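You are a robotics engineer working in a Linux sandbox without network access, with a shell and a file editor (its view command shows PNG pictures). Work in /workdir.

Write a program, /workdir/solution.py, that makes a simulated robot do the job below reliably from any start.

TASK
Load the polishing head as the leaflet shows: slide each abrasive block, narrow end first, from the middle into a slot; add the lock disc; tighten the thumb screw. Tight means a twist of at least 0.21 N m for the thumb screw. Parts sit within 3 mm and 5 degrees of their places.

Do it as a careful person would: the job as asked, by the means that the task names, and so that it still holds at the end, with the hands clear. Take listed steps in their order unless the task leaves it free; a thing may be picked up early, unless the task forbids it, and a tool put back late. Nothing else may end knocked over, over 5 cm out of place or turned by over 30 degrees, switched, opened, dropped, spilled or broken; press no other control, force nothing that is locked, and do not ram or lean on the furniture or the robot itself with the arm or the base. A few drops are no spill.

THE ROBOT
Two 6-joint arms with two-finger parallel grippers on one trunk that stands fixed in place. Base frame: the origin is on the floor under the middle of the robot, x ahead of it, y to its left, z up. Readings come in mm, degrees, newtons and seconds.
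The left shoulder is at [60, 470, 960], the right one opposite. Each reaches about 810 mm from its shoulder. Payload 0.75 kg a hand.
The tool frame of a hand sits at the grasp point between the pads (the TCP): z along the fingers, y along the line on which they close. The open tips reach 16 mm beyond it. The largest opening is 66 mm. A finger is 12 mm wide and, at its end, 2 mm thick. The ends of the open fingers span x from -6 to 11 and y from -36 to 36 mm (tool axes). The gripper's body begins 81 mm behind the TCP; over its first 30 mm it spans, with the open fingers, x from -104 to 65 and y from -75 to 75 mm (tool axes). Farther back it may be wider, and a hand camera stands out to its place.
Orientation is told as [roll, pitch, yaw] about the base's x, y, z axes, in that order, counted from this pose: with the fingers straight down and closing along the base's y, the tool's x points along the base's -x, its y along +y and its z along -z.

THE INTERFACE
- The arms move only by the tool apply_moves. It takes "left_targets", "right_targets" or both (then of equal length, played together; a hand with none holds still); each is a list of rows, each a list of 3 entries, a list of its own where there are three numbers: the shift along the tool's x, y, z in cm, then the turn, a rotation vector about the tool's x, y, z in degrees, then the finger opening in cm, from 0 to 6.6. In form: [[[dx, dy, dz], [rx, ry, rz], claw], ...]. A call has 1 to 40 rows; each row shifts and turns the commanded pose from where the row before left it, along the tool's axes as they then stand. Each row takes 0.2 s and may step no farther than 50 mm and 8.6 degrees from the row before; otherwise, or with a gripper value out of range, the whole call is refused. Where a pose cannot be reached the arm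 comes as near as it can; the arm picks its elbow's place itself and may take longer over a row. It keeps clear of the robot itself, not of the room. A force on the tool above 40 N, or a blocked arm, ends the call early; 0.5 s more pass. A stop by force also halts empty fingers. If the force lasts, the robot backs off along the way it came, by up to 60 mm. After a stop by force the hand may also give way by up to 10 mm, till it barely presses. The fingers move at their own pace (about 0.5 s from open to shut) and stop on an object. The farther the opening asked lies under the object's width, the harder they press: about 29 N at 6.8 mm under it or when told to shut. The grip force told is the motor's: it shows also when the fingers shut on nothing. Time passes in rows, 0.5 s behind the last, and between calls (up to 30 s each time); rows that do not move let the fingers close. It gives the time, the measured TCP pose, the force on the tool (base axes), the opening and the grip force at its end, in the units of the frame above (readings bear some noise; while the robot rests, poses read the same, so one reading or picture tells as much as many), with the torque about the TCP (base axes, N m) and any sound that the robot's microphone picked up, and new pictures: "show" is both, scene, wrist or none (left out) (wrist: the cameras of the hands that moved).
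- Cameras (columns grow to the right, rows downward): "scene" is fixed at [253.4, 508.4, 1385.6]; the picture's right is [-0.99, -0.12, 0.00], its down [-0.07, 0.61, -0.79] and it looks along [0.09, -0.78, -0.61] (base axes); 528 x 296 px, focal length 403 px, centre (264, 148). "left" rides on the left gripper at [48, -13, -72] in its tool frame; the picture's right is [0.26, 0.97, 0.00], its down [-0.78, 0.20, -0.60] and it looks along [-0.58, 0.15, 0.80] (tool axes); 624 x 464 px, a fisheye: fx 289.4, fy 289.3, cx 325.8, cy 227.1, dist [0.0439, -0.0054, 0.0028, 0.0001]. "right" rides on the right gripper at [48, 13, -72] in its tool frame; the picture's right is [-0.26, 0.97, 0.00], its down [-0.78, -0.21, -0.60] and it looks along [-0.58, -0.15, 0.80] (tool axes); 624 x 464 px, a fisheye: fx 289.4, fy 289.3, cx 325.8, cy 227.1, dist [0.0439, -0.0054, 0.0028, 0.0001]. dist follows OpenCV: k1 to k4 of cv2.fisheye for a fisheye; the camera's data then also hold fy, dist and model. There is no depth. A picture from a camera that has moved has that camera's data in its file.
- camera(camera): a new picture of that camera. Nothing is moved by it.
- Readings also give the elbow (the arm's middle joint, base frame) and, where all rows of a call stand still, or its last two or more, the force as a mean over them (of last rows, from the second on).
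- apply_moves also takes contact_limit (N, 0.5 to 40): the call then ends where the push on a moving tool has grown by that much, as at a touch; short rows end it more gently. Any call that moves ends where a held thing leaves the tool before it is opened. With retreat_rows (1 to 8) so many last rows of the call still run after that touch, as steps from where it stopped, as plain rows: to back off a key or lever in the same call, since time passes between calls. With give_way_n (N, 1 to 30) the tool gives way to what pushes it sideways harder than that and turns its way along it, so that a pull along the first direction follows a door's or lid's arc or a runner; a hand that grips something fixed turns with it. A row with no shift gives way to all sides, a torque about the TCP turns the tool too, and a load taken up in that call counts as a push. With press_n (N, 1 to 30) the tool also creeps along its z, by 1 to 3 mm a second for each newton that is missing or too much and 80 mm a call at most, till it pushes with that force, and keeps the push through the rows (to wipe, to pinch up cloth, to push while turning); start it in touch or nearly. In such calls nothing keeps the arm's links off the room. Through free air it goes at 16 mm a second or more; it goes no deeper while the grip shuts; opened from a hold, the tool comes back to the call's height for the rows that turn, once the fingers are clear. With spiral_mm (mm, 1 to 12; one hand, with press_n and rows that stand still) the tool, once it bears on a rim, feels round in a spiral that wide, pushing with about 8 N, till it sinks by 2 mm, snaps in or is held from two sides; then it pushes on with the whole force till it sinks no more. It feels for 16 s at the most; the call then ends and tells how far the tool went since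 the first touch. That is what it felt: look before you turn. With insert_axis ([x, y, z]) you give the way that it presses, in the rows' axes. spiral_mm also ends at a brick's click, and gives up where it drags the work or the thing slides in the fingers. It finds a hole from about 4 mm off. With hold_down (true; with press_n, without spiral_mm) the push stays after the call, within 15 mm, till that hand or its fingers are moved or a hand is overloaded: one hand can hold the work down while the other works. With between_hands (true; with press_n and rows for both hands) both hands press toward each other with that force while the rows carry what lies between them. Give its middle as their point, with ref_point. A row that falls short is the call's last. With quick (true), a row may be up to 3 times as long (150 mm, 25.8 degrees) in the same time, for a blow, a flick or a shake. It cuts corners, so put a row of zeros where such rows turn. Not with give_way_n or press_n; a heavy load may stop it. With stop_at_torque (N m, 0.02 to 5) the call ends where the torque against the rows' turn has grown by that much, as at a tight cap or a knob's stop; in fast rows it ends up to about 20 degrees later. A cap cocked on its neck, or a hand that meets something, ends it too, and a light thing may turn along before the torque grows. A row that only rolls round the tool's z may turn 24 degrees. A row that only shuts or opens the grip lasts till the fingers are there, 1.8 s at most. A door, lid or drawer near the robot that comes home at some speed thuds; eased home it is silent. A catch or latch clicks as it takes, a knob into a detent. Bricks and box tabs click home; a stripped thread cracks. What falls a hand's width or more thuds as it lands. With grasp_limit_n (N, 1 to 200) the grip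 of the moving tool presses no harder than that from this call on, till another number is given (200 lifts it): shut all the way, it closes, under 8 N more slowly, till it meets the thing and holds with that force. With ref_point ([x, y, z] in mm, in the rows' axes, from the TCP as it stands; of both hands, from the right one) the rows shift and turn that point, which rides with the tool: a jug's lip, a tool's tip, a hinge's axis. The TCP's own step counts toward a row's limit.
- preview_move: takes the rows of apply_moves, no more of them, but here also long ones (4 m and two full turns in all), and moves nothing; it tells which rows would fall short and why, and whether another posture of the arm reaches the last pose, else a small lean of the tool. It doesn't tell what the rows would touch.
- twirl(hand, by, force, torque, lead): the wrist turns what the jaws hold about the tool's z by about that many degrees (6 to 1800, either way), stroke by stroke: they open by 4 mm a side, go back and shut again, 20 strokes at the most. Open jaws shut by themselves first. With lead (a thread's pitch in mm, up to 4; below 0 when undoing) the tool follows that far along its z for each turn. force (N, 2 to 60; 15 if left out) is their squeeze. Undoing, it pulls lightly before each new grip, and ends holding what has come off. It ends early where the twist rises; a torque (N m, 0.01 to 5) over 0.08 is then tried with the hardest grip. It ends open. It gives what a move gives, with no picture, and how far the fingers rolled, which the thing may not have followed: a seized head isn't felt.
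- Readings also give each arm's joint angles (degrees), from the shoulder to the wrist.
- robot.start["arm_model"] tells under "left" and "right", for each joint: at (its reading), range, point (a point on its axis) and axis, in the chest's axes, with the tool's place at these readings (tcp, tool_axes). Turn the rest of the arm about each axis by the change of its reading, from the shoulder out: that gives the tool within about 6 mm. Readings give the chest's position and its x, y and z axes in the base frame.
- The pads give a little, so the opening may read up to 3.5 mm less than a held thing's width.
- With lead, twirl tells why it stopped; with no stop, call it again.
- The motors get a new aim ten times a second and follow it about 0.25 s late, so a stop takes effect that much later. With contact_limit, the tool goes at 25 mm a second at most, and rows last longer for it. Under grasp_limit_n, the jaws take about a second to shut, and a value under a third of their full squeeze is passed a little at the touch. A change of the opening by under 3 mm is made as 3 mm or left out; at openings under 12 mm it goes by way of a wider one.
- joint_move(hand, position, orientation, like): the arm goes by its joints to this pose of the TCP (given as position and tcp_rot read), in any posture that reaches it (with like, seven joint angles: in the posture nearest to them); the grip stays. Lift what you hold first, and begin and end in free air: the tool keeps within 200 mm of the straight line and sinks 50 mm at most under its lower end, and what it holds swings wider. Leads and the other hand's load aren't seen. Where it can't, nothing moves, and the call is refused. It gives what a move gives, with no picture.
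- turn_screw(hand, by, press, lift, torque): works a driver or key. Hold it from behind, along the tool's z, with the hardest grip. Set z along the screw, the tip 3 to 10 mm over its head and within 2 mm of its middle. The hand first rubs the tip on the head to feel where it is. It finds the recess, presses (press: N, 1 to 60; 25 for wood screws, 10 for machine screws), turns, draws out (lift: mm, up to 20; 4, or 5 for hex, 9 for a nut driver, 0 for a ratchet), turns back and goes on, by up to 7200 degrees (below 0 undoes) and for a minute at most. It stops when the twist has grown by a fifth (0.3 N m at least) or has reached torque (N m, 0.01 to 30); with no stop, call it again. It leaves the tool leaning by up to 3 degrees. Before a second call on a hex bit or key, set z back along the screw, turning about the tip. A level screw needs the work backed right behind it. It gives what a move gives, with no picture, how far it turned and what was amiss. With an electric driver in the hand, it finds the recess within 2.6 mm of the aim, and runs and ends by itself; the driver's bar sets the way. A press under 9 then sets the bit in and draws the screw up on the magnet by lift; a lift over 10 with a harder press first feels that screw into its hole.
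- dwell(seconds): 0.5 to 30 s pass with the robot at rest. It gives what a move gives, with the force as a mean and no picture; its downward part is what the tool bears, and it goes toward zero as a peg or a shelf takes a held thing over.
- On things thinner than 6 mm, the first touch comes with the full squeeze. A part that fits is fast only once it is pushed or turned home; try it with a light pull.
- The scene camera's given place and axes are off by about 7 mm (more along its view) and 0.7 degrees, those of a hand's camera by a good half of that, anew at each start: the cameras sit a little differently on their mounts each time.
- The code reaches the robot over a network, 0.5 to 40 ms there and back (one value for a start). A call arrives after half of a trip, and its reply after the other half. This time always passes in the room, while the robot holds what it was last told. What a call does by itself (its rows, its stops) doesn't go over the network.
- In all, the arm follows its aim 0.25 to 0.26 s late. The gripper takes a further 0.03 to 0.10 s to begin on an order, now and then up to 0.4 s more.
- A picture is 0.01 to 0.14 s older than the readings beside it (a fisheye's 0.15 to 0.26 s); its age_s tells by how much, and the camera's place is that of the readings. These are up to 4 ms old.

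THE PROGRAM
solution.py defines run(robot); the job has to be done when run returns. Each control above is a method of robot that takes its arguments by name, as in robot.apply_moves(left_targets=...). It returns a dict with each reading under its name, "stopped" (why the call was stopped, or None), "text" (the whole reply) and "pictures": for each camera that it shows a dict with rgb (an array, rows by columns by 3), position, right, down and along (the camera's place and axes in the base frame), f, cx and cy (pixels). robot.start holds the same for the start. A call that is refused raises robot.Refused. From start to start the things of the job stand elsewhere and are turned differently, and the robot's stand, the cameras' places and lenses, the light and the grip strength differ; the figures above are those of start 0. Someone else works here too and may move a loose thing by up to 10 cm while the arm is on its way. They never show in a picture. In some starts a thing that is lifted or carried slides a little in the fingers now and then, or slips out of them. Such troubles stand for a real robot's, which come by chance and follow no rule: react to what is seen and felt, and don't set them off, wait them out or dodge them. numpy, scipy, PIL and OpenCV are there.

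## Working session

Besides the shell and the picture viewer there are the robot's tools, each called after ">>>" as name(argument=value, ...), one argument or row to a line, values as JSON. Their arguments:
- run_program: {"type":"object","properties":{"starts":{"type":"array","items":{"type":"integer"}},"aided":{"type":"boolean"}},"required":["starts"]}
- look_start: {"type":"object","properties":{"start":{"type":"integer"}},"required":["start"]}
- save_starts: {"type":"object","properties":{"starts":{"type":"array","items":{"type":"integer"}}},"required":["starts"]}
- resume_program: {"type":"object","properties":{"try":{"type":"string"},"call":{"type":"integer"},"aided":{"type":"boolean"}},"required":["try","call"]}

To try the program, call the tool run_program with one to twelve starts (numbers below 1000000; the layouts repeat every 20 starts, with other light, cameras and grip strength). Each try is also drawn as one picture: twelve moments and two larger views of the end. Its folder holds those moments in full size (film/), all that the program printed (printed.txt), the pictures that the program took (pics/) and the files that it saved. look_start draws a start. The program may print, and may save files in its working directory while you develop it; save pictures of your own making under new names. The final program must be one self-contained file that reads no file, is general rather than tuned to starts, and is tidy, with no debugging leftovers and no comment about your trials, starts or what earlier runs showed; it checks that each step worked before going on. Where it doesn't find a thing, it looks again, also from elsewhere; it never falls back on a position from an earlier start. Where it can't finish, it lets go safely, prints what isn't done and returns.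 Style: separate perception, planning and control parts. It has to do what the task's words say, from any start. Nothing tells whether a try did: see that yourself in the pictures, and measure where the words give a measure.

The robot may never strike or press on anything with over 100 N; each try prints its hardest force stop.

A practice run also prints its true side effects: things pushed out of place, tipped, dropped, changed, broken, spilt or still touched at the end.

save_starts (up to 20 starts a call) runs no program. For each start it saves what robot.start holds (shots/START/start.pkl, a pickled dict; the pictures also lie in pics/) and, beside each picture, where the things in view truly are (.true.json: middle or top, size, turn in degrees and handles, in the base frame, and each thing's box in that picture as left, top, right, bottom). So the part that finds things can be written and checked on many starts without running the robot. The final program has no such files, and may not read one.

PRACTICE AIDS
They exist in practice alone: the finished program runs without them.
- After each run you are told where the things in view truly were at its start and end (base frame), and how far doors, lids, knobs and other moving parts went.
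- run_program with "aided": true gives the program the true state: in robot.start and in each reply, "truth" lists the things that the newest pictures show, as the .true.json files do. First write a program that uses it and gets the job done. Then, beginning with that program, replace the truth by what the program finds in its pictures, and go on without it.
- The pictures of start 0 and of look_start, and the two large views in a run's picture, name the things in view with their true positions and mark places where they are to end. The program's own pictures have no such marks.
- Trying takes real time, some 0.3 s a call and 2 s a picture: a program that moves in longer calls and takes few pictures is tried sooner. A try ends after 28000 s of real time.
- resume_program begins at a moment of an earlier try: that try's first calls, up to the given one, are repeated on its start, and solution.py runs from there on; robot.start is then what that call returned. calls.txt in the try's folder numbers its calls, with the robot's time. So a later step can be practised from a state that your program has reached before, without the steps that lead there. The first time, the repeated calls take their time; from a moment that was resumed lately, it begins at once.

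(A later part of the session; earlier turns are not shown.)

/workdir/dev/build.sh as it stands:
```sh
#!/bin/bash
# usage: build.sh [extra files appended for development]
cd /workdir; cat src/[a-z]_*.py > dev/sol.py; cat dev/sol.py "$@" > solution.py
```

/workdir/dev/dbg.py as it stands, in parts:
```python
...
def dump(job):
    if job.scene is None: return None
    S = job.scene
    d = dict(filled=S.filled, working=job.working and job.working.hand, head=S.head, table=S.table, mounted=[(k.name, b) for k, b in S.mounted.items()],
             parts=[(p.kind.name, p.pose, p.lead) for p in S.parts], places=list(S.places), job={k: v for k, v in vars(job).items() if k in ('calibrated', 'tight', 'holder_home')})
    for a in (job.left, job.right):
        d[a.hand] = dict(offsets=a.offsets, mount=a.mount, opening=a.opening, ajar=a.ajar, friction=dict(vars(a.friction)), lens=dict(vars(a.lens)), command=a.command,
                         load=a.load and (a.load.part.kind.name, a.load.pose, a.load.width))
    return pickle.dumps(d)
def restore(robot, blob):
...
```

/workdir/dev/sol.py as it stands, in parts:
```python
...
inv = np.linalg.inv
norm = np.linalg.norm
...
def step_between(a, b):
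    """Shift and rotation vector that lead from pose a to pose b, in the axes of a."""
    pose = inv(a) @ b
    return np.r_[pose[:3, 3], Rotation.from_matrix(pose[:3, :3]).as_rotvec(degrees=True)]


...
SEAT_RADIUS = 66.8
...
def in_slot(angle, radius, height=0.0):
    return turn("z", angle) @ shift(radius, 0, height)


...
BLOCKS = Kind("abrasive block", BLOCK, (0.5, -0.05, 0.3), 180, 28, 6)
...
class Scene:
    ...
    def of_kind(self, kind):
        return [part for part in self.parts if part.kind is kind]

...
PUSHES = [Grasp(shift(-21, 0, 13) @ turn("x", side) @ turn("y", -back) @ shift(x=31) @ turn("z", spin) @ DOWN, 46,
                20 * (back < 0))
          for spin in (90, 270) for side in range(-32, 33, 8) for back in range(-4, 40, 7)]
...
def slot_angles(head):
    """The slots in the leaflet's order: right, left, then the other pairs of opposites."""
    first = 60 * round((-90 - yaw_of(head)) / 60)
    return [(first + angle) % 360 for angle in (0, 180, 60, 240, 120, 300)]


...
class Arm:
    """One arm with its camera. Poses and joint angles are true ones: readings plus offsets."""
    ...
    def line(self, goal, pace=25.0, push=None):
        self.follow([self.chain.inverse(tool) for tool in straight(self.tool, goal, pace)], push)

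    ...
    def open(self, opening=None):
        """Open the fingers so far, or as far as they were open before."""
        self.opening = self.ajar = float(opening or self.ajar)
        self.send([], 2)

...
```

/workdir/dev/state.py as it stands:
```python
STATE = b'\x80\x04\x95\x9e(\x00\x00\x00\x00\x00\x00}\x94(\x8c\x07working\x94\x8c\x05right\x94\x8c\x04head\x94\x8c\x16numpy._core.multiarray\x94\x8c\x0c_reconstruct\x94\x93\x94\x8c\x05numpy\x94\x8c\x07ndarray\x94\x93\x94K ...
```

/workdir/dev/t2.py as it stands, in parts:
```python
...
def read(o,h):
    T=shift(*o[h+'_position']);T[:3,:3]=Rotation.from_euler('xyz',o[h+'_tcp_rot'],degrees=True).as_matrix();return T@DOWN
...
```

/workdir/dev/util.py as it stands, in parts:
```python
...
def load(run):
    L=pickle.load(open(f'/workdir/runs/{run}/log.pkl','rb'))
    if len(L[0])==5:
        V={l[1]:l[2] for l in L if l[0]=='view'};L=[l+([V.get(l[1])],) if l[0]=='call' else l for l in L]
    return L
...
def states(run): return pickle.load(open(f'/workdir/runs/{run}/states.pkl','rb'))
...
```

>>> run_program(
  starts=[0,10,5,14],
)

```text
start 0: the program ran to its end; ended at 980 s after 465 calls; force stops 0; side effects: none; picture: runs/025_start0/film.png
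truly, at the start (base frame, mm): abrasive block middle [316.0, 36.0, 740.0], turned -73.0 degrees; abrasive block middle [306.0, -84.0, 740.0], turned -110.0 degrees; abrasive block middle [272.0, -147.0, 740.0], turned 5.0 degrees; abrasive block middle [290.0, -214.0, 740.0], turned 103.0 degrees; abrasive block middle [329.0, -339.0, 740.0], turned 56.0 degrees; abrasive block middle [434.0, -370.0, 740.0], turned 149.0 degrees; lock disc middle [408.0, -50.0, 729.0], turned -90.0 degrees; thumb screw middle [447.0, 43.0, 744.0], turned -117.0 degrees; screw holder middle [447.0, 43.0, 734.0], turned -114.0 degrees; laid stone strip middle [553.0, 2.0, 728.0], turned 44.0 degrees; laid stone strip middle [555.0, 107.0, 728.0], turned 44.0 degrees; laid stone strip middle [566.0, 54.0, 728.0], turned -46.0 degrees; laid stone strip middle [577.0, 1.0, 728.0], turned 44.0 degrees; laid stone strip middle [579.0, 106.0, 728.0], turned 44.0 degrees; laid stone strip middle [590.0, 53.0, 728.0], turned -46.0 degrees; laid stone strip middle [568.0, 159.0, 728.0], turned -46.0 degrees
truly, at the end (base frame, mm): abrasive block middle [417.0, -243.0, 784.0], turned -150.0 degrees; abrasive block middle [417.0, -177.0, 784.0], turned 150.0 degrees; abrasive block middle [476.0, -144.0, 784.0], turned 91.0 degrees; abrasive block middle [533.0, -243.0, 784.0], turned -30.0 degrees; abrasive block middle [532.0, -177.0, 784.0], turned 30.0 degrees; abrasive block middle [475.0, -276.0, 784.0], turned -90.0 degrees; lock disc middle [475.0, -210.0, 773.0], turned -120.0 degrees; thumb screw middle [475.0, -210.0, 779.0], turned -118.0 degrees; polishing head middle [475.0, -210.0, 746.0], turned -90.0 degrees
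596720858578 [ 9.96  0.   14.62 -2.36 -2.36 89.98]
271   block [-47.43  -0.88  -0.19   0.16   0.03  -0.68]
273   pushed [-0.12 -0.6   1.75 -0.05  0.38 -0.22] [7.7, 5.7, -4.0]
276   block [ 0.18 -0.69 -0.66 -0.06 -0.16 -0.52]
276 take right lock disc [408.43 -52.56 719.29] 0 lead 0.0 spin 150 lean 0 False
282   seen True [ 1.73 -0.4   0.34 -0.04 -0.   -0.  ] 0.0
285   seen True [-0.02  0.4  -0.08 -0.17 -0.03  0.  ] 0.0
287   shut 31.7 [ 0.56  0.26  0.83 -0.04 -0.05  0.08]
291   held [ 0.27  0.07  0.48 -0.22 -0.13 -0.04] 0.55 294 31.7
291   above [-0.56 -0.85 62.09  0.68 -0.45 -0.04]
293   held [ 0.07 -0.03 -0.06  0.01 -0.13 -0.08] 0.56 286 31.7
293   aligned [-0.09  0.12  0.95  0.04 -0.19  0.17]
296   held [-0.07  0.04  0.06  0.21  0.14  0.01] 0.48 286 31.7
296   aligned [-0.25  0.44  0.14  0.5   0.31 -0.03]
306   held [-0.05  0.07 -0.1   0.17  0.24  0.02] 0.55 297 31.7
306   aligned [ 0.28  0.52  0.77  0.35  0.35 -0.02]
310   disc [0.09 0.45 0.85 0.8  0.31 0.03]
310 take right thumb screw [449.84  40.73 747.42] 66 lead 0.0 spin -20 lean 20 False
315   seen True [-1.07 -0.18 -0.04 -0.15  0.15 -0.  ] 0.0
317   seen True [0.21 0.06 0.23 0.25 0.13 0.  ] 0.0
327   shut 29.7 [ 0.11  0.61 -1.72  0.24 -0.08  0.03]
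331   held [-0.23 -0.29 -4.1  -0.07  0.4  -0.02] 0.65 194 29.7
331   above [ 1.05 -1.1  46.04  0.35  0.26 -0.17]
333   held [-0.02 -0.07 -0.14 -0.19  0.23  0.03] 0.65 191 29.7
333   aligned [ 0.28  0.43 -1.12 -0.28  0.41  0.32]
335   held [-0.11  0.    0.15 -0.12 -0.03 -0.02] 0.61 180 29.7
335   tip 3.9415195658932305
337   held [-0.05  0.1   0.31 -0.24 -0.58 -0.04] 0.61 179 29.7
337   down [-0.68  0.1   0.1  -0.09 -0.81  0.05]
341   screw [-0.9   0.44  0.52 -0.27  0.16 -0.25]
351   friction [0.15 0.14 0.13 0.15 0.15 0.15 0.13 0.09]
353   knob [ 0.42 -0.42 25.64]
355   knob [ 0.43 -0.27 24.83]
368   stroke [-0.01 -0.02  0.02  0.01 -0.03 -0.02 -0.02 -0.02 -0.04 -0.03  0.02  0.02] 30.1
372   knob [ 0.56 -0.13 23.83]
386   stroke [ 0.02 -0.    0.09  0.05  0.05  0.05  0.05  0.01 -0.    0.03  0.04 -0.01] 30.1
390   knob [ 0.55 -0.07 22.73]
404   stroke [-0.01  0.01  0.05 -0.04  0.09  0.03  0.03 -0.03  0.04  0.01  0.02 -0.02] 30.6
408   knob [ 0.65  0.   22.09]
423   stroke [-0.03 -0.01  0.02  0.02  0.01 -0.01 -0.04  0.02  0.02  0.03 -0.01 -0.01] 30.8
427   knob [ 0.6  -0.05 20.99]
458   stroke [-0.    0.    0.06  0.05 -0.05 -0.03 -0.02  0.   -0.02 -0.    0.2   0.28  0.19  0.24  0.27  0.4 ] 29.9
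461   knob [-0.34  0.4  20.97]
calls 465 robot time 980.3 cpu 65

start 10: the program ran to its end; ended at 1487 s after 762 calls; force stops 0; side effects: none; picture: runs/025_start10/film.png
truly, at the start (base frame, mm): abrasive block middle [438.0, 180.0, 740.0], turned -106.0 degrees; abrasive block middle [405.0, 25.0, 740.0], turned -96.0 degrees; abrasive block middle [389.0, -70.0, 740.0], turned -89.0 degrees; abrasive block middle [422.0, -136.0, 740.0], turned -98.0 degrees; abrasive block middle [509.0, -260.0, 740.0], turned 159.0 degrees; abrasive block middle [647.0, -276.0, 740.0], turned 130.0 degrees; lock disc middle [515.0, 56.0, 729.0], turned -166.0 degrees; thumb screw middle [547.0, 195.0, 744.0], turned -108.0 degrees; polishing head middle [575.0, -110.0, 746.0], turned -90.0 degrees; screw holder middle [547.0, 195.0, 734.0], turned -105.0 degrees; laid stone strip middle [653.0, 102.0, 728.0], turned 44.0 degrees; laid stone strip middle [666.0, 154.0, 728.0], turned -46.0 degrees; laid stone strip middle [677.0, 101.0, 728.0], turned 44.0 degrees; laid stone strip middle [655.0, 207.0, 728.0], turned 44.0 degrees
truly, at the end (base frame, mm): abrasive block middle [517.0, -143.0, 784.0], turned -150.0 degrees; abrasive block middle [517.0, -77.0, 784.0], turned 150.0 degrees; abrasive block middle [574.0, -44.0, 784.0], turned 90.0 degrees; abrasive block middle [633.0, -143.0, 784.0], turned -30.0 degrees; abrasive block middle [575.0, -177.0, 784.0], turned -90.0 degrees; abrasive block middle [632.0, -76.0, 784.0], turned 30.0 degrees; lock disc middle [575.0, -110.0, 773.0], turned -135.0 degrees; thumb screw middle [575.0, -110.0, 779.0], turned -138.0 degrees; screw holder middle [548.0, 194.0, 734.0], turned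 -105.0 degrees
0.14 -0.01 -0.01  0.2 ] 0.41 272 49.1
460   down [-0.05 -1.38 -0.68  0.19  0.24 -0.16]
464 take right thumb screw [397.41  12.19 746.87] 74 lead 0.0 spin 20 lean 20 False
470   seen True [ 0.57 -1.59  0.47 -0.15  0.09 -0.  ] 0.0
473   seen True [-0.31  0.13 -0.5  -0.26  0.1  -0.  ] 0.0
476   shut 30.4 [ 0.17  0.05 -1.34 -0.28 -0.35 -0.26]
480   held [-0.07 -0.16  0.96  0.2  -0.04 -0.02] 0.64 174 29.6
480   above [ 3.6  -0.49 57.14 -0.77 -1.6  -0.33]
484   held [ 0.23  0.09 -0.13  0.17 -0.17  0.02] 0.72 174 29.6
484   aligned [ 0.38  0.17 -0.23  0.29 -0.41  0.09]
486   held [-0.16 -0.1  -0.   -0.23  0.3   0.05] 0.67 156 29.6
486   tip 4.931557441370661
488   held [ 0.28  0.15 -0.23  0.1  -0.31  0.01] 0.68 154 29.6
488   down [-0.77 -0.52 -0.19 -0.12  0.03  0.09]
492   screw [-0.92 -0.38  0.65  0.19 -0.39  0.17]
502   friction [0.12 0.07 0.12 0.09 0.1  0.09 0.07 0.11]
504   knob [ 0.44 -0.5  24.6 ]
506   knob [ 0.64 -1.02 24.95]
520   stroke [-0.01 -0.01  0.03 -0.02 -0.01] 30.8
523   knob [ 0.6  -1.11 24.46]
537   stroke [-0.06 -0.04  0.   -0.04  0.06] 30.8
540   knob [ 0.59 -1.14 24.16]
547   stroke [ 0.04  0.02  0.01 -0.03  0.02] 30.0
550   knob [ 0.51 -0.86 23.51]
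559   stroke [0.04 0.   0.07 0.03 0.02] 30.8
562   knob [ 0.45 -0.85 23.21]
576   stroke [-0.01  0.02  0.02  0.02  0.03] 30.4
579   knob [ 0.54 -1.1  22.9 ]
593   stroke [ 0.01  0.04  0.02 -0.01 -0.01] 30.4
596   knob [ 0.49 -1.14 22.68]
607   stroke [-0.04  0.04  0.05  0.01  0.02] 30.8
610   knob [ 0.44 -0.91 22.25]
624   stroke [-0.01 -0.03  0.04  0.05  0.07] 30.0
627   knob [ 0.61 -1.12 21.73]
636   stroke [-0.01  0.02  0.05 -0.01  0.03] 30.8
639   knob [ 0.28 -1.06 21.45]
650   stroke [-0.05 -0.01  0.02  0.06  0.04] 30.8
653   knob [ 0.26 -1.   21.09]
667   stroke [0.02 0.   0.09 0.01 0.08] 30.0
670   knob [ 0.26 -0.85 20.65]
684   stroke [-0.06  0.    0.09  0.03 -0.  ] 31.2
687   knob [ 0.56 -1.2  20.38]
695   stroke [ 0.03 -0.04  0.02  0.01 -0.02] 30.4
698   knob [ 0.32 -1.09 20.01]
735   stroke [-0.    0.16  0.19  0.1   0.21  0.32  0.24  0.22  0.14  0.24  0.36] 30.0
738   knob [-0.72 -0.71 20.15]
738 take left screw holder [395.61  13.09 717.35] 74 lead 0.0 spin 0 lean 0 False
744   seen True [-2.28 -0.89  0.54  0.1   0.45  0.12] 0.0
747   seen True [-0.15 -0.24 -0.1   0.08  0.07 -0.04] 0.0
749   shut 49.1 [-0.64 -0.66  0.85 -0.15  0.19 -0.17]
753   held [ 0.35  0.12  0.13  0.05 -0.06  0.13] 0.68 261 49.1
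754   down [ 0.33 -1.05 -0.42  0.21 -0.05 -0.13]
calls 762 robot time 1486.8 cpu 79

start 5: the program ran to its end; ended at 710 s after 338 calls; force stops 0; side effects: none; picture: runs/025_start5/film.png
truly, at the start (base frame, mm): abrasive block middle [393.0, 186.0, 740.0], turned -69.0 degrees; abrasive block middle [360.0, 100.0, 740.0], turned 29.0 degrees; abrasive block middle [373.0, -9.0, 740.0], turned 3.0 degrees; abrasive block middle [330.0, -74.0, 740.0], turned -82.0 degrees; abrasive block middle [346.0, -269.0, 740.0], turned 156.0 degrees; abrasive block middle [364.0, -192.0, 740.0], turned -54.0 degrees; lock disc middle [462.0, 55.0, 729.0], turned -83.0 degrees; thumb screw middle [472.0, 181.0, 744.0], turned -78.0 degrees; screw holder middle [472.0, 181.0, 734.0], turned -75.0 degrees; polishing head middle [525.0, -110.0, 746.0], turned -90.0 degrees; laid stone strip middle [603.0, 102.0, 728.0], turned 44.0 degrees; laid stone strip middle [605.0, 207.0, 728.0], turned 44.0 degrees; laid stone strip middle [616.0, 154.0, 728.0], turned -46.0 degrees; laid stone strip middle [627.0, 101.0, 728.0], turned 44.0 degrees; laid stone strip middle [629.0, 206.0, 728.0], turned 44.0 degrees; laid stone strip middle [640.0, 153.0, 728.0], turned -46.0 degrees
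truly, at the end (base frame, mm): abrasive block middle [478.0, -143.0, 788.0], turned -151.0 degrees; abrasive block middle [582.0, -76.0, 784.0], turned 30.0 degrees; abrasive block middle [583.0, -143.0, 784.0], turned -30.0 degrees; abrasive block middle [525.0, -44.0, 784.0], turned 90.0 degrees; abrasive block middle [525.0, -176.0, 784.0], turned -90.0 degrees; abrasive block middle [468.0, -76.0, 784.0], turned 150.0 degrees; lock disc middle [462.0, 55.0, 729.0], turned -83.0 degrees; thumb screw middle [472.0, 181.0, 744.0], turned -78.0 degrees; screw holder middle [472.0, 181.0, 734.0], turned -75.0 degrees; laid stone strip middle [608.0, 312.0, 728.0], turned 44.0 degrees
 2.9]
225   block [-0.3   0.74  0.4  -0.08  0.29 -0.26]
225 take left abrasive block [398.65 187.74 716.73] -68 lead 0.36 spin 0 lean 0 [345.89  -4.49]
231   seen True [-0.1  -1.35  3.15  0.21  0.26  0.45] 0.52
234   seen True [-0.25  0.55  0.13  0.07 -0.12  0.  ] 0.63
236   shut 21.3 [ 1.14 -0.11  0.93 -0.01 -0.36  0.14]
240   held [-0.88  0.23  0.07 -0.05  0.   -0.12] 0.64 199 21.3
241   down [-2.27  1.41 -0.15 -0.15 -0.32 -0.42]
245 take right abrasive block [347.9   -6.74 717.86] -67 lead 0.68 spin 180 lean 0 False
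252   seen True [ 1.68  0.41  0.8  -0.22 -0.2  -0.34] 0.73
256   seen True [-0.13  0.37  0.14  0.17  0.18  0.1 ] 0.72
258   shut 21.3 [-0.16  0.01  0.13 -0.07 -0.09  0.1 ]
262   held [-0.52 -0.01  0.55 -0.08  0.65  0.38] 0.68 181 21.3
262   above [ 0.69  1.46 33.2   0.49  1.03  0.24]
264   held [ 0.1   0.02  0.17  0.19 -0.03  0.09] 0.64 179 21.3
264   aligned [ 0.83 -0.19  0.42  0.54  0.18 -0.02]
265   down [-0.54 -0.47  0.35  0.05  0.39 -0.04]
268   push 3.7101416270365983 [ 9.96  0.   14.62 -2.36 -2.36 89.98]
273   block [-50.17  -1.08  -0.06  -0.15   0.37  -0.37]
278   pushed [-16.6    4.48  27.35  -0.07   4.13  -0.54] [14.8, 8.4, 9.4]
281 !! the abrasive block is not where it should be
Setback: the abrasive block is not where it should be
285   push 1.507596959249854 [ 9.96  0.   14.62 -2.36 -2.36 89.98]
290 !! the abrasive block is not where it should be
Setback: the abrasive block is not where it should be
294   push 1.5373635006528725 [ 9.96  0.   14.62 -2.36 -2.36 89.98]
299 !! the abrasive block is not where it should be
Setback: the abrasive block is not where it should be
303   push 1.5532179690822694 [ 9.96  0.   14.62 -2.36 -2.36 89.98]
308 !! the abrasive block is not where it should be
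Setback: the abrasive block is not where it should be
312   push 1.5421062753614272 [ 9.96  0.   14.62 -2.36 -2.36 89.98]
316 !! the abrasive block is not where it should be
Setback: the abrasive block is not where it should be
320   push 1.5152516862171608 [ 9.96  0.   14.62 -2.36 -2.36 89.98]
325 !! the abrasive block is not where it should be
Setback: the abrasive block is not where it should be
329   push 1.5924490247728806 [ 9.96  0.   14.62 -2.36 -2.36 89.98]
334 !! the abrasive block is not where it should be
Setback: the abrasive block is not where it should be
Not done: sliding a block into its slot
Not done: adding the lock disc
Not done: setting in the thumb screw
Not done: tightening the thumb screw
calls 338 robot time 710.2 cpu 55

start 14: the program ran to its end; ended at 0 s after 1 calls; force stops 0; side effects: none; picture: runs/025_start14/film.png
truly, at the start (base frame, mm): abrasive block middle [361.0, 152.0, 740.0], turned -76.0 degrees; abrasive block middle [351.0, 76.0, 740.0], turned 126.0 degrees; abrasive block middle [354.0, -28.0, 740.0], turned -123.0 degrees; abrasive block middle [384.0, -114.0, 740.0], turned -99.0 degrees; abrasive block middle [346.0, -284.0, 740.0], turned -113.0 degrees; abrasive block middle [460.0, -256.0, 740.0], turned -102.0 degrees; lock disc middle [458.0, 50.0, 729.0], turned -90.0 degrees; thumb screw middle [443.0, 156.0, 744.0], turned -68.0 degrees; screw holder middle [443.0, 156.0, 734.0], turned -65.0 degrees; polishing head middle [525.0, -110.0, 746.0], turned -90.0 degrees; laid stone strip middle [603.0, 102.0, 728.0], turned 44.0 degrees; laid stone strip middle [616.0, 154.0, 728.0], turned -46.0 degrees; laid stone strip middle [605.0, 207.0, 728.0], turned 44.0 degrees; laid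 stone strip middle [627.0, 101.0, 728.0], turned 44.0 degrees; laid stone strip middle [640.0, 153.0, 728.0], turned -46.0 degrees; laid stone strip middle [629.0, 206.0, 728.0], turned 44.0 degrees
truly, at the end (base frame, mm): abrasive block middle [361.0, 152.0, 740.0], turned -76.0 degrees; abrasive block middle [351.0, 76.0, 740.0], turned 126.0 degrees; abrasive block middle [354.0, -28.0, 740.0], turned -123.0 degrees; abrasive block middle [384.0, -114.0, 740.0], turned -99.0 degrees; abrasive block middle [346.0, -284.0, 740.0], turned -113.0 degrees; abrasive block middle [460.0, -256.0, 740.0], turned -102.0 degrees; lock disc middle [458.0, 50.0, 729.0], turned -90.0 degrees; thumb screw middle [443.0, 156.0, 744.0], turned -68.0 degrees; screw holder middle [443.0, 156.0, 734.0], turned -65.0 degrees; polishing head middle [525.0, -110.0, 746.0], turned -90.0 degrees; laid stone strip middle [603.0, 102.0, 728.0], turned 44.0 degrees; laid stone strip middle [616.0, 154.0, 728.0], turned -46.0 degrees; laid stone strip middle [605.0, 207.0, 728.0], turned 44.0 degrees; laid stone strip middle [627.0, 101.0, 728.0], turned 44.0 degrees; laid stone strip middle [640.0, 153.0, 728.0], turned -46.0 degrees; laid stone strip middle [629.0, 206.0, 728.0], turned 44.0 degrees
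0 !! a move of the left arm was refused: 6.609999999999999 is not a number from 0 to 6.6
Setback: a move of the left arm was refused: 6.609999999999999 is not a number from 0 to 6.6
Traceback (most recent call last):
  File "solution.py", line 1775, in run
    try: globals().get('trial', _run)(spy)
         ~~~~~~~~~~~~~~~~~~~~~~~~~~~~^^^^^
  File "solution.py", line 1684, in run
    job.work()
    ~~~~~~~~^^
  File "solution.py", line 1665, in work
    self.recover(setbacks)
    ~~~~~~~~~~~~^^^^^^^^^^
  File "solution.py", line 1648, in recover
    self.come_clear()
    ~~~~~~~~~~~~~~~^^
  File "solution.py", line 1637, in come_clear
    arm.send([], 3)
    ^^^^^^^^
AttributeError: 'NoneType' object has no attribute 'send'

calls 0 robot time 0.0 cpu 0
```

```bash
cd /workdir; sed -n 1,12p dev/t20.py; cat dev/trace.py; cd dev; OMP_NUM_THREADS=1 python trace.py 025_start5 266 282; OMP_NUM_THREADS=1 python t20.py 025_start5 264 273 281 290; grep -n "push\|block \[" ../runs/025_start5/printed.txt | head -60
```

```text
from util import *
import sys
ims=[];run=sys.argv[1]
for n in map(int,sys.argv[2:]):
    p,v,S,hand=getview(run,n)
    ld=S[hand]['load']
    im=cv2.resize((255*(p['rgb']/255.)**.6).astype('uint8'),None,fx=2,fy=2,interpolation=cv2.INTER_CUBIC)
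    ims.append(crop(im,v,v.tool[:3,3],300))
save(ims,3)
from util import *
import sys
run=sys.argv[1];a=int(sys.argv[2]) if len(sys.argv)>2 else 0;b=int(sys.argv[3]) if len(sys.argv)>3 else 9999
n=0;C={}
for l in load(run):
    if l[0]=='call': n=l[1];C=l
    if not a<=n<=b: continue
    if l[0]=='note': print(n,l[1])
    if l[0]=='call' and l[2]!='apply_moves': print(n,l[2],l[3],l[4]['text'][:300])
    if l[0]=='move':
        _,_,hand,s,g,t,push,fr=l
        print(n,'      move',hand[0],g[:3,3]-s[:3,3],'miss',t[:3,3]-g[:3,3],g[:3,:3]@step_between(g,t)[3:],'F',C[4][hand+'_force'],'' if push is None else 'push')
    if l[0]=='head': print(n,'      head',l[3][:3,3],l[2][:3,:3]@step_between(l[2],l[3])[:3],l[2][:3,:3]@step_between(l[2],l[3])[3:],l[4:])
266       move r [0. 0. 0.] miss [1.39 1.09 0.24] [ 0.28 -0.3  -0.  ] F [11.1, 7.8, -0.4] push
268       move r [ 0. -0. 45.] miss [-0.04  0.6  -0.62] [0.03 0.13 0.06] F [0.7, 1.5, -5.8] 
268   push 3.7101416270365983 [ 9.96  0.   14.62 -2.36 -2.36 89.98]
269       move r [ 0.    0.   14.94] miss [0.36 0.83 0.05] [ 0.04  0.14 -0.12] F [-0.2, -0.8, -4.8] 
270       move r [-4.88 -5.25 -0.05] miss [ 0.64 -0.63  1.09] [ 0.23 -0.28 -0.05] F [-11.0, -7.7, -0.5] 
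271       move r [ -0.64   0.63 -25.58] miss [-1.21 -0.4   0.45] [-0.04 -0.2  -0.02] F [2.7, 1.2, 3.0] 
273       head [ 533.43 -108.3   763.62] [ 0.    0.68 -0.13] [-0.19 -0.25 -0.2 ] ([(0.76, 391, 52)],)
273   block [-50.17  -1.08  -0.06  -0.15   0.37  -0.37]
274       move r [  3.76   3.22 -33.88] miss [2.52 2.16 2.82] [ 0.29 -0.56  0.08] F [4.5, 2.8, 2.8] 
275       move r [-2.63 -1.99 -2.82] miss [-2.38 -1.34 -2.66] [-0.28  0.5  -0.22] F [-0.4, -0.6, -0.9] 
276       move r [2.44 1.2  2.76] miss [-1.62 -0.68 -1.44] [-0.2   0.44 -0.13] F [-8.3, -5.9, -1.7] 
277       move r [1.67 0.72 1.33] miss [-0.39  0.56  1.43] [0.12 0.08 0.07] F [2.4, 2.5, -2.6] 
278       move r [-49.69 -30.26  -4.1 ] miss [18.41  5.65 27.48] [ 2.16 -3.52 -0.56] F [14.8, 8.4, 9.4] push
278   pushed [-16.6    4.48  27.35  -0.07   4.13  -0.54] [14.8, 8.4, 9.4]
279       move r [-10.66  -1.07 -26.53] miss [17.75  4.7  23.56] [ 1.9  -3.09 -0.26] F [-0.6, -3.8, 13.1] 
280       move r [-17.51  -4.73  11.44] miss [-2.08  1.2  -1.2 ] [-0.12  0.01  0.33] F [12.6, 8.9, -2.2] 
281       head [ 532.71 -108.26  764.  ] [-0.71  0.04  0.37] [ 0.07 -0.3   0.11] ([(0.69, 184, 52)],)
281 !! the abrasive block is not where it should be
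2:52 take right abrasive block [ 357.1  -268.22  716.81] 157 lead 0.96 spin 0 lean 0 False
11:79   push 3.34951193751101 [  9.96   0.    14.62   2.36  -2.36 -89.98]
12:85   block [-47.72   1.48   0.39   0.11   0.08  -0.55]
13:88   pushed [ 0.38 -4.04 -5.33 -0.16 -0.06  0.26] [15.5, 10.7, -3.8]
14:91   block [-0.47  0.37 -0.6  -0.21  0.35  0.24]
15:91 take right abrasive block [337.82 -73.83 717.33] -81 lead 0.85 spin 180 lean 8 False
24:113   push 10.384155248688593 [  9.53   1.48  18.17 -20.39   4.74  90.51]
25:119   block [-47.74  -1.14   0.34  -0.21   0.05  -0.01]
26:123   pushed [-0.05 -0.46 -1.73  0.25  0.15  0.22] [-13.0, -14.5, 2.2]
27:126   block [-0.05 -0.49  0.91  0.15 -0.17  0.71]
28:126 take right abrasive block [379.62  -8.56 717.41] 5 lead 0.87 spin 180 lean 16 False
37:147   push 8.361699190807458 [  9.53  -0.75  18.33  14.13  -1.58 -90.29]
38:153   block [-48.04   1.51   0.28   0.21  -0.14   0.2 ]
39:155   pushed [ 0.26  1.27 -2.01 -0.23  0.34  0.08] [-17.7, -10.7, 2.0]
40:158   block [-0.21  0.34  0.39 -0.16  0.12 -0.17]
41:158 take right abrasive block [ 370.61 -190.14  718.32] -53 lead 0.03 spin 180 lean 0 False
50:181   push 3.760786189975063 [ 9.96  0.   14.62 -2.36 -2.36 89.98]
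51:186   block [-48.36  -0.11  -0.12  -0.54   0.19   0.39]
52:188   pushed [-0.14  0.47 -0.67 -0.1   0.33 -0.28] [15.5, 12.4, -3.6]
53:191   block [ 0.03 -0.22 -0.63  0.32  0.13  0.02]
54:191 take right abrasive block [366.45 101.44 718.46] 30 lead 0.46 spin 0 lean 24 False
63:215   push 14.196150188732368 [  7.32   0.    25.61  18.82 -18.82 -88.56]
64:220   block [-48.04   0.2    0.33   0.41  -0.09  -0.71]
65:222   pushed [ 0.54  0.04 -3.83 -0.22  0.37  0.16] [-19.2, -12.4, 2.9]
66:225   block [-0.3   0.74  0.4  -0.08  0.29 -0.26]
67:225 take left abrasive block [398.65 187.74 716.73] -68 lead 0.36 spin 0 lean 0 [345.89  -4.49]
73:245 take right abrasive block [347.9   -6.74 717.86] -67 lead 0.68 spin 180 lean 0 False
82:268   push 3.7101416270365983 [ 9.96  0.   14.62 -2.36 -2.36 89.98]
83:273   block [-50.17  -1.08  -0.06  -0.15   0.37  -0.37]
84:278   pushed [-16.6    4.48  27.35  -0.07   4.13  -0.54] [14.8, 8.4, 9.4]
87:285   push 1.507596959249854 [ 9.96  0.   14.62 -2.36 -2.36 89.98]
90:294   push 1.5373635006528725 [ 9.96  0.   14.62 -2.36 -2.36 89.98]
93:303   push 1.5532179690822694 [ 9.96  0.   14.62 -2.36 -2.36 89.98]
96:312   push 1.5421062753614272 [ 9.96  0.   14.62 -2.36 -2.36 89.98]
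99:320   push 1.5152516862171608 [ 9.96  0.   14.62 -2.36 -2.36 89.98]
102:329   push 1.5924490247728806 [ 9.96  0.   14.62 -2.36 -2.36 89.98]
```

View /workdir/pics/m.png

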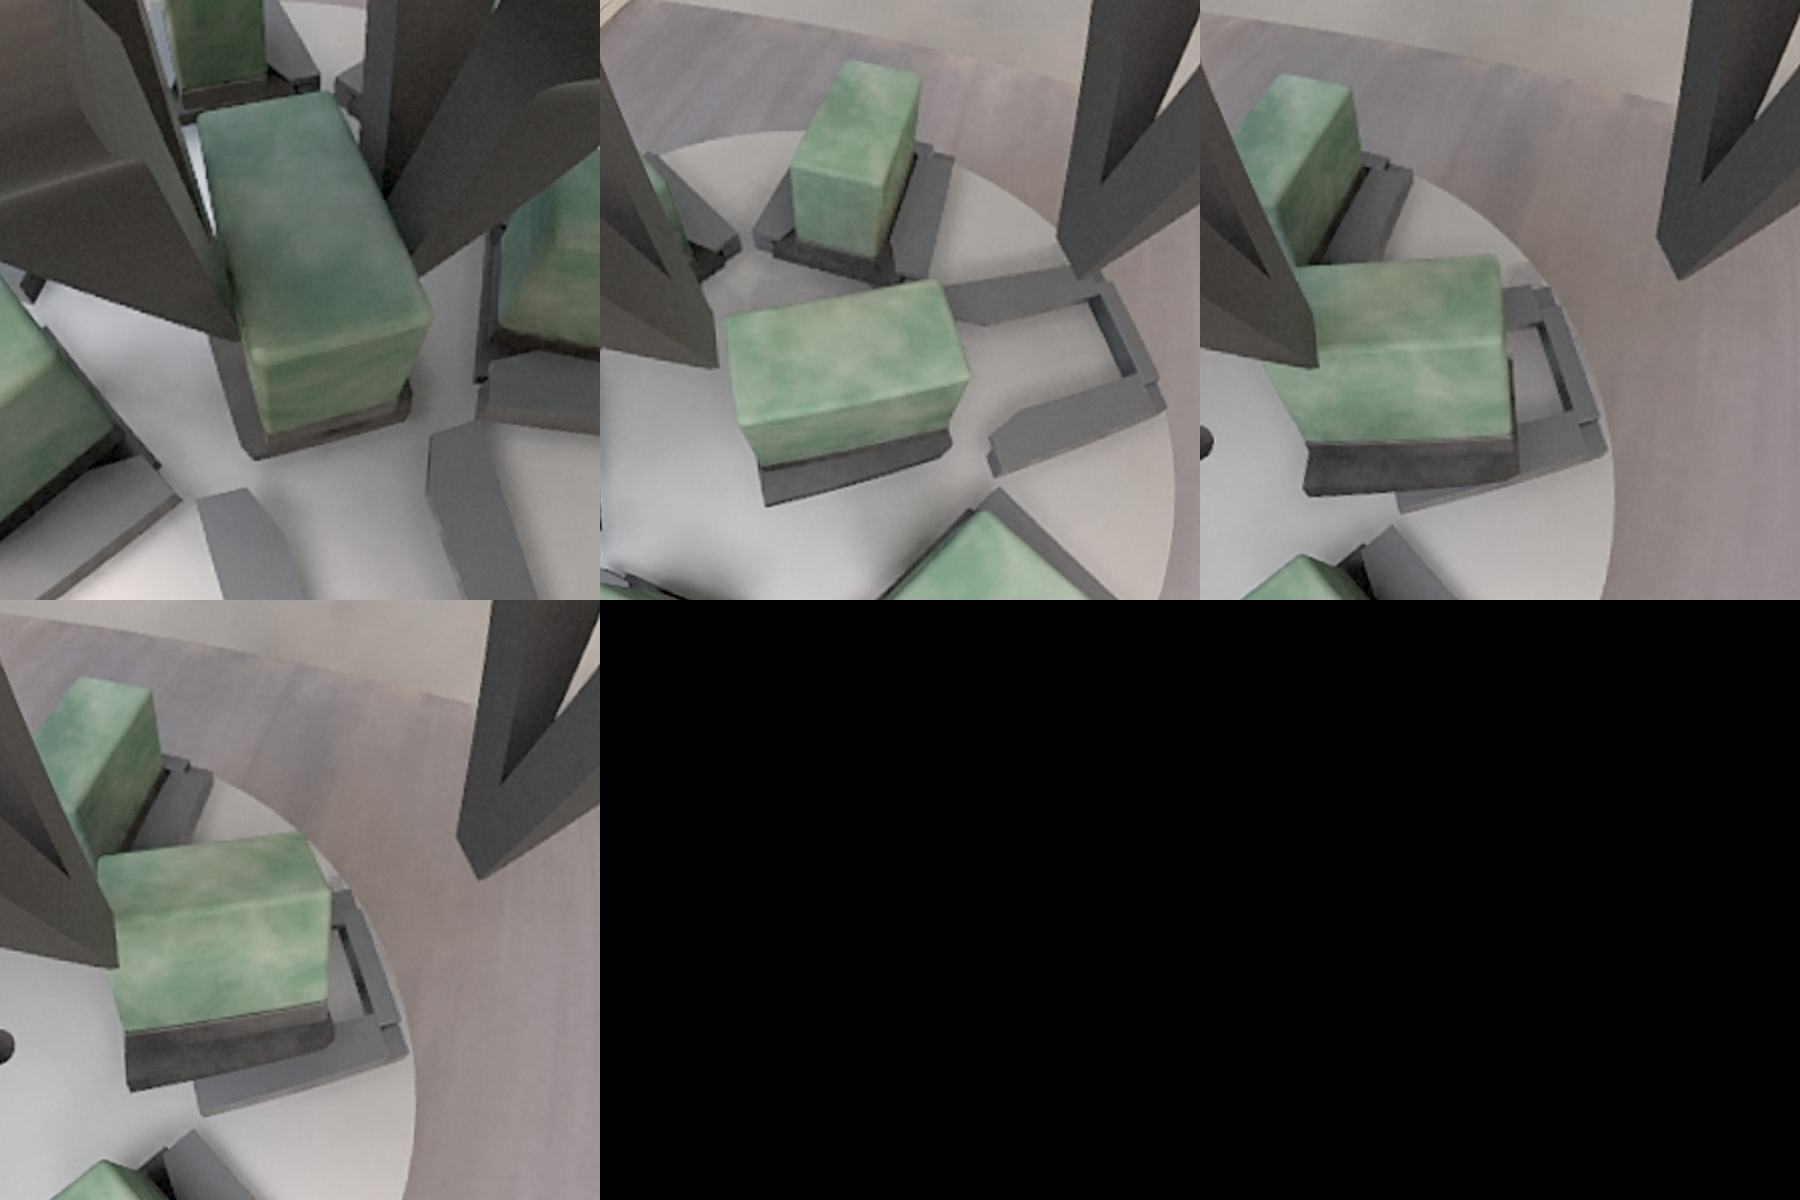

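```bash
cd /workdir; cat dev/resume.sh; cat dev/tr_go.py dev/tr_rec.py; cat dev/util.py; sed -n 270,282p runs/025_start5/calls.txt | cut -c1-200; cd dev; python - <<'E'
from util import *
for l in load('025_start5'):
    if l[0]=='move' and 262<=l[1]<=279: print(l[1], l[7]['centre'], l[7]['half'])
E
```

```text
#!/bin/bash
# usage: resume.sh RUN CALL trialfile
cd /workdir; python - "$1" "$2" > dev/state.py <<'P'
import pickle,sys
print('STATE =',repr(pickle.load(open(f'/workdir/runs/{sys.argv[1]}/states.pkl','rb'))[int(sys.argv[2])]))
P
dev/build.sh dev/dbg.py dev/state.py "$3"
def trial(robot):
    job = restore(robot, STATE)
    job.work(); job.withdraw()
    for description, _ in job.open_steps(): print("Not done:", description)
def trial(robot):
    job = restore(robot, STATE)
    job.recover(1)
    job.work(); job.withdraw()
    for description, _ in job.open_steps(): print("Not done:", description)
from sol import *
import pickle,json,time
from PIL import Image
np.set_printoptions(suppress=True,linewidth=200,precision=2)
import glob,functools,os
@functools.cache
def load(run):
    L=pickle.load(open(f'/workdir/runs/{run}/log.pkl','rb'))
    if len(L[0])==5:
        V={l[1]:l[2] for l in L if l[0]=='view'};L=[l+([V.get(l[1])],) if l[0]=='call' else l for l in L]
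    return L
@functools.cache
def files(run,hand):
    fs=sorted(glob.glob(f'/workdir/runs/{run}/pics/*_{hand}.png'),key=lambda f:int(os.path.basename(f).split('_')[0]))
    ns=[0]+[l[1] for l in load(run) if l[0]=='call' and hand in l[5]]
    if len(fs)<len(ns): fs=fs[:1]+fs
    return dict(zip(ns,fs[:1]+fs[len(fs)-len(ns)+1:]))
def pic(run,n,hand):
    F=files(run,hand);f=F[max(k for k in F if k<=n)]
    d=dict(f=289.4,fy=289.3,cx=325.8,cy=227.1,dist=[0.0439,-0.0054,0.0028,0.0001]);d['rgb']=np.array(Image.open(f).convert('RGB'));return d
def overlay(rgb,view,bodies,scale=2,others=(),gamma=.7):
    im=cv2.resize((255*(rgb/255.)**gamma).astype('uint8'),None,fx=scale,fy=scale,interpolation=cv2.INTER_CUBIC)
    for k,(shape,pose) in enumerate(bodies):
        i,_=view.outline(shape,pose,list(others)+[b for j,b in enumerate(bodies) if j!=k])
        for u in view.project(carry(pose,shape.points[i])): cv2.circle(im,tuple(np.round((u+.5)*scale*16-8).astype(int)),12,(255,0,0),-1,cv2.LINE_AA,4)
    return im
def crop(im,view,p,half,scale=2):
    u=(view.project(np.array(p,float))*scale).astype(int).clip(0,[624*scale,464*scale])+half
    return np.pad(im,((half,half),(half,half),(0,0)))[u[1]-half:u[1]+half,u[0]-half:u[0]+half][::-1,::-1]
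def save(ims,cols,f='/workdir/pics/m.png'):
    ims=list(ims)
    while len(ims)%cols: ims.append(0*ims[0])
    Image.fromarray(np.vstack([np.hstack(ims[i:i+cols]) for i in range(0,len(ims),cols)])).save(f)
def states(run): return pickle.load(open(f'/workdir/runs/{run}/states.pkl','rb'))
def getview(run,n):
    l=[l for l in load(run) if l[0]=='view' and l[1]==n][0]
    _,n,hand,tool,mount,width,reading,truth=l
    ST=states(run);S=pickle.loads(ST[n])
    p=pic(run,n,hand);lens=Lens(p);vars(lens).update(S[hand]['lens'])
    return p,View(lens,p,tool,mount,width),S,hand
270 611.8 s apply_moves
271 613.3 s apply_moves
272 614.8 s apply_moves
273 615.5 s apply_moves
274 618.1 s apply_moves
275 619.4 s apply_moves
276 620.7 s apply_moves
277 622.0 s apply_moves
278 626.9 s apply_moves
279 630.0 s apply_moves
280 631.8 s apply_moves
281 632.5 s apply_moves
282 633.9 s apply_moves
263 [-0.15 -0.93 -0.61 -0.24 -0.52 -0.17] [0.26 0.81 0.41 0.07 0.06 0.33]
265 [-0.15 -0.93 -0.61 -0.24 -0.52 -0.17] [0.26 0.81 0.41 0.07 0.06 0.33]
266 [-0.15 -0.93 -0.61 -0.24 -0.52 -0.17] [0.26 0.81 0.41 0.07 0.06 0.33]
268 [-0.15 -1.2  -0.32 -0.24 -0.6  -0.15] [0.26 0.81 0.41 0.07 0.05 0.33]
269 [-0.15 -1.45  0.04 -0.35 -0.75 -0.19] [0.26 0.81 0.41 0.06 0.05 0.33]
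270 [-0.06 -1.03 -0.46 -0.36 -0.37 -0.15] [0.26 0.83 0.41 0.06 0.05 0.33]
271 [-0.12 -0.7  -0.98 -0.26 -0.07 -0.2 ] [0.25 0.83 0.38 0.06 0.04 0.34]
274 [-0.15 -0.74 -0.7  -0.21 -0.13 -0.2 ] [0.25 0.83 0.36 0.05 0.04 0.34]
275 [-0.15 -0.75 -0.84 -0.21 -0.13 -0.26] [0.25 0.83 0.35 0.05 0.04 0.34]
276 [-0.15 -1.07 -0.85 -0.25 -0.2  -0.29] [0.25 0.83 0.35 0.06 0.03 0.34]
277 [-0.15 -0.8  -0.84 -0.29 -0.23 -0.27] [0.25 0.77 0.35 0.06 0.03 0.34]
278 [-0.15 -0.8  -0.84 -0.29 -0.23 -0.27] [0.25 0.77 0.35 0.06 0.03 0.34]
279 [ 0.24 -0.38 -0.33 -0.17 -0.25 -0.23] [0.26 0.8  0.32 0.08 0.03 0.33]
```

```bash
cd /workdir/dev; python - <<'E'
from util import *
for l in load('025_start5'):
    if l[0]=='learn' and l[2]=='right' and 245<=l[1]<=290: print(l[1], 'trail',l[4], 'dir',l[5], 'travel %.1f'%l[6], step_between(np.eye(4),l[7]))
E
```

```text
249 trail [ 0.17 -0.25 -0.57 -0.11 -0.52 -0.62] dir [ 1.  1. -1. -1.  1. -1.] travel 74.1 [ 0.84 -0.57 -0.51 -0.05 -0.03 -0.05]
250 trail [ 0.07 -0.2   0.1  -0.03 -0.72  0.04] dir [ 1.  1.  1.  1. -1.  1.] travel 1.7 [ 0.11 -0.06 -0.03 -0.   -0.01 -0.  ]
253 trail [-0.58 -0.15 -0.51 -0.15 -1.06  0.19] dir [-1.  1. -1. -1. -1.  1.] travel 4.5 [-0.16  0.16  0.01  0.01  0.01  0.  ]
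254 trail [-0.21 -0.94 -0.11 -0.39 -0.55  0.62] dir [ 0.  0.  0. -1. -1.  1.] travel 0.4 [-0.14 -0.12 -0.03 -0.01  0.01  0.  ]
255 trail [-0.28 -0.86 -0.4  -0.29 -0.32  0.54] dir [ 0.  0.  1. -1.  1.  1.] travel 0.2 [-0.03 -0.19  0.01 -0.01  0.    0.  ]
257 trail [-0.5  -1.64 -0.2  -0.16 -0.42 -0.45] dir [-1. -1.  1.  1. -1. -1.] travel 0.7 [-0.01 -0.04  0.02 -0.    0.    0.  ]
259 trail [-0.27 -2.07 -0.25 -0.24 -1.13 -0.03] dir [ 0. -1. -1.  0.  1.  0.] travel 13.3 [-0.01  0.01  0.1   0.    0.   -0.  ]
260 trail [-0.38 -0.41 -0.41 -0.35 -0.92  0.24] dir [-1.  1. -1. -1.  1.  1.] travel 61.2 [ 0.06  0.02  0.01  0.   -0.    0.  ]
261 trail [ 0.17 -0.1  -0.46 -0.43 -0.42 -0.42] dir [ 1.  1.  1. -1. -1. -1.] travel 4.5 [-0.01  0.14  0.13  0.01  0.   -0.01]
263 trail [-0.44  0.19 -1.61 -0.08 -0.25 -0.02] dir [-1.  1. -1.  1. -1.  1.] travel 3.1 [-0.13  0.15  0.29  0.01  0.01 -0.01]
268 trail [-0.16 -2.03 -0.58 -0.34 -0.7   0.22] dir [ 0. -1. -1.  0.  1.  1.] travel 6.3 [ 0.03 -0.03  0.01 -0.   -0.    0.  ]
269 trail [-0.15 -2.49  0.21 -0.36 -1.1   0.07] dir [ 0. -1. -1.  1.  1.  1.] travel 2.9 [ 0.07  0.01  0.12  0.   -0.    0.  ]
270 trail [-0.31 -0.07 -1.25 -0.3  -0.03  0.21] dir [-1.  1. -1.  1.  1.  1.] travel 88.8 [-0.06  0.02  0.01  0.    0.   -0.  ]
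271 trail [ 0.1   0.5  -1.33 -0.22  0.29 -0.61] dir [ 1.  1.  1. -1. -1. -1.] travel 3.8 [-0.02 -0.06  0.14 -0.    0.    0.  ]
274 trail [ 0.07 -0.03 -0.45 -0.21 -0.22  0.14] dir [ 1.  1. -1. -1. -1.  1.] travel 3.7 [-0.04  0.03 -0.19  0.    0.    0.  ]
275 trail [-0.15 -0.73 -0.91 -0.3  -0.1  -0.07] dir [0. 0. 1. 0. 1. 1.] travel 1.2 [-0.01 -0.03  0.04 -0.    0.   -0.  ]
276 trail [-0.15 -0.88 -1.23 -0.38 -0.42 -0.7 ] dir [ 0.  1. -1. -1.  1. -1.] travel 0.5 [ 0.01  0.01 -0.09  0.   -0.    0.  ]
277 trail [-0.16 -0.97 -1.13 -0.46 -0.4  -0.55] dir [ 0. -1. -1. -1. -1. -1.] travel 0.4 [ 0.    0.01  0.12  0.   -0.   -0.  ]
279 trail [ 0.7   1.35  1.06  0.16 -0.21 -0.42] dir [ 1.  1. -1.  1.  1. -1.] travel 3.9 [-0.07 -0.27 -0.05 -0.01  0.    0.  ]
280 trail [ 0.22 -1.15 -0.31  0.   -0.03  0.13] dir [ 1. -1.  1.  1.  1.  1.] travel 4.2 [ 0.21 -0.03 -0.08 -0.   -0.01 -0.  ]
284 trail [ 0.04 -1.82 -0.48 -0.17 -0.86  0.17] dir [ 0. -1. -1.  0.  1.  1.] travel 4.2 [-0.15 -0.14  0.11 -0.01  0.01 -0.  ]
286 trail [ 0.04 -1.62 -0.64 -0.21 -0.74 -0.12] dir [ 0. -1. -1.  0.  1.  0.] travel 1.0 [-0.03 -0.03  0.03 -0.    0.   -0.  ]
287 trail [-0.51 -1.72  0.28 -0.15 -0.82 -0.01] dir [-1. -1.  1. -1. -1.  1.] travel 2.0 [ 0.1  -0.09  0.03 -0.   -0.01 -0.  ]
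288 trail [-0.5   0.1  -0.09 -0.17 -0.68 -0.5 ] dir [-1.  1.  1.  1. -1. -1.] travel 3.6 [-0.05  0.05  0.03  0.    0.    0.  ]
```

```bash
cd /workdir; cat > dev/tr_a.py <<'E'
def trial(robot):
    job = restore(robot, STATE)
    arm = job.right; scene = job.scene
    block = [b for b in scene.of_kind(BLOCKS)][0]
    angle = next(a for a in slot_angles(scene.head) if a not in scene.filled)
    push = min(PUSHES, key=lambda p: norm(step_between(scene.head @ in_slot(angle, 11.6, 2) @ p.pose, arm.tool) * [1,1,1,3,3,3]))
    rel = lambda: step_between(in_slot(angle, 0), inv(scene.head) @ arm.tool @ inv(push.pose))
    print(rel())
    def send(commands, pause, **o):
        for k in range(0, len(commands), 2):
            Arm.send(arm, commands[k:k + 2], 0, show="wrist")
            print(k, rel(), np.array(arm.reply['right_force']))
    arm.send = send
    arm.line(scene.head @ in_slot(angle, SEAT_RADIUS + 3, -1) @ push.pose, 5.0, push=(0, 0, 0))
E
dev/resume.sh 025_start5 277 dev/tr_a.py
```

```text
(no output)
```

>>> resume_program(
  try="025_start5",
  call=277,
)

```text
start 5: the program ran to its end; ended at 632 s after 11 calls; force stops 0; side effects: ph block0 is still touched; picture: runs/026_start5/film.png
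truly, at the start (base frame, mm): abrasive block middle [393.0, 186.0, 740.0], turned -69.0 degrees; abrasive block middle [360.0, 100.0, 740.0], turned 29.0 degrees; abrasive block middle [373.0, -9.0, 740.0], turned 3.0 degrees; abrasive block middle [330.0, -74.0, 740.0], turned -82.0 degrees; abrasive block middle [346.0, -269.0, 740.0], turned 156.0 degrees; abrasive block middle [364.0, -192.0, 740.0], turned -54.0 degrees; lock disc middle [462.0, 55.0, 729.0], turned -83.0 degrees; thumb screw middle [472.0, 181.0, 744.0], turned -78.0 degrees; screw holder middle [472.0, 181.0, 734.0], turned -75.0 degrees; polishing head middle [525.0, -110.0, 746.0], turned -90.0 degrees; laid stone strip middle [603.0, 102.0, 728.0], turned 44.0 degrees; laid stone strip middle [605.0, 207.0, 728.0], turned 44.0 degrees; laid stone strip middle [616.0, 154.0, 728.0], turned -46.0 degrees; laid stone strip middle [627.0, 101.0, 728.0], turned 44.0 degrees; laid stone strip middle [629.0, 206.0, 728.0], turned 44.0 degrees; laid stone strip middle [640.0, 153.0, 728.0], turned -46.0 degrees
truly, at the end (base frame, mm): abrasive block middle [493.0, -129.0, 791.0], turned -175.0 degrees; abrasive block middle [582.0, -76.0, 784.0], turned 30.0 degrees; abrasive block middle [583.0, -143.0, 784.0], turned -30.0 degrees; abrasive block middle [525.0, -44.0, 784.0], turned 90.0 degrees; abrasive block middle [525.0, -176.0, 784.0], turned -90.0 degrees; abrasive block middle [468.0, -76.0, 784.0], turned 150.0 degrees; lock disc middle [462.0, 55.0, 729.0], turned -83.0 degrees; thumb screw middle [472.0, 181.0, 744.0], turned -78.0 degrees; polishing head middle [525.0, -110.0, 746.0], turned -90.0 degrees; laid stone strip middle [603.0, 102.0, 728.0], turned 44.0 degrees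; laid stone strip middle [627.0, 101.0, 728.0], turned 44.0 degrees; laid stone strip middle [651.0, 101.0, 728.0], turned 44.0 degrees; leaflet middle [809.0, -145.0, 853.0], turned -90.0 degrees; laid stone strip middle [674.0, 100.0, 728.0], turned 44.0 degrees; laid stone strip middle [698.0, 100.0, 728.0], turned 44.0 degrees; laid stone strip middle [616.0, 154.0, 728.0], turned -46.0 degrees
[11.66 -0.61  3.58  0.03 -0.17  0.08]
  #1 TEXT right hand out of reach, approached as far as the arm can: row 1 (row 1: joint 2 at its end (1 is at the shoulder); short by 14.0 mm and 0.0 degrees)
0 [-5.77 -2.94 12.58  0.04  0.13  0.32] [-8.8 -5.7  1.7]
2 [-7.19 -2.53  9.4   0.05  0.83  0.34] [ 9.7  6.6 -1. ]
4 [ 3.51 -1.26 -1.8   0.14 -0.57  0.26] [13.6 10.3 -4.9]
6 [ 8.31 -0.53  0.66  0.14  0.03  0.28] [19.7 13.8 -3.3]
8 [12.34 -0.22  1.13  0.14  0.03  0.29] [19.  13.3 -2.9]
10 [21.6   0.69 -0.16  0.13  0.23  0.21] [17.4 12.2 -4. ]
12 [28.79  1.66  1.56  0.13  0.73  0.22] [17.7 10.8 -3.5]
14 [32.52  4.9   7.49  0.24  1.83  0.04] [17.5 11.4 -2. ]
16 [35.96  6.66 11.9   0.23  2.53 -0.25] [17.5  9.4  1.3]
18 [39.26 11.63 11.62  0.44  2.63 -0.64] [17.3  7.   0.8]
20 [39.49 12.36 11.49  0.44  2.53 -0.74] [15.6  7.   1.1]
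calls 11 robot time 631.9 cpu 0
```

```bash
cd /workdir; python - <<'E'
s=open('dev/dbg.py').read()
s=s.replace("command=a.command,","command=getattr(a, 'before', None) if getattr(a, 'before', None) is not None else a.command,")
s+='''
_send = Arm.send
def _spy_send(self, *a, **k):
    self.before = self.command
    try: return _send(self, *a, **k)
    finally: self.before = None
Arm.send = _spy_send
'''
open('dev/dbg.py','w').write(s)
import pickle,numpy as np
S=pickle.load(open('runs/025_start5/states.pkl','rb'))
a=pickle.loads(S[277]);b=pickle.loads(S[276]);a['right']['command']=b['right']['command'];S[277]=pickle.dumps(a)
pickle.dump(S,open('runs/025_start5/states.pkl','wb'))
E
dev/resume.sh 025_start5 277 dev/tr_a.py
```

```text
(no output)
```

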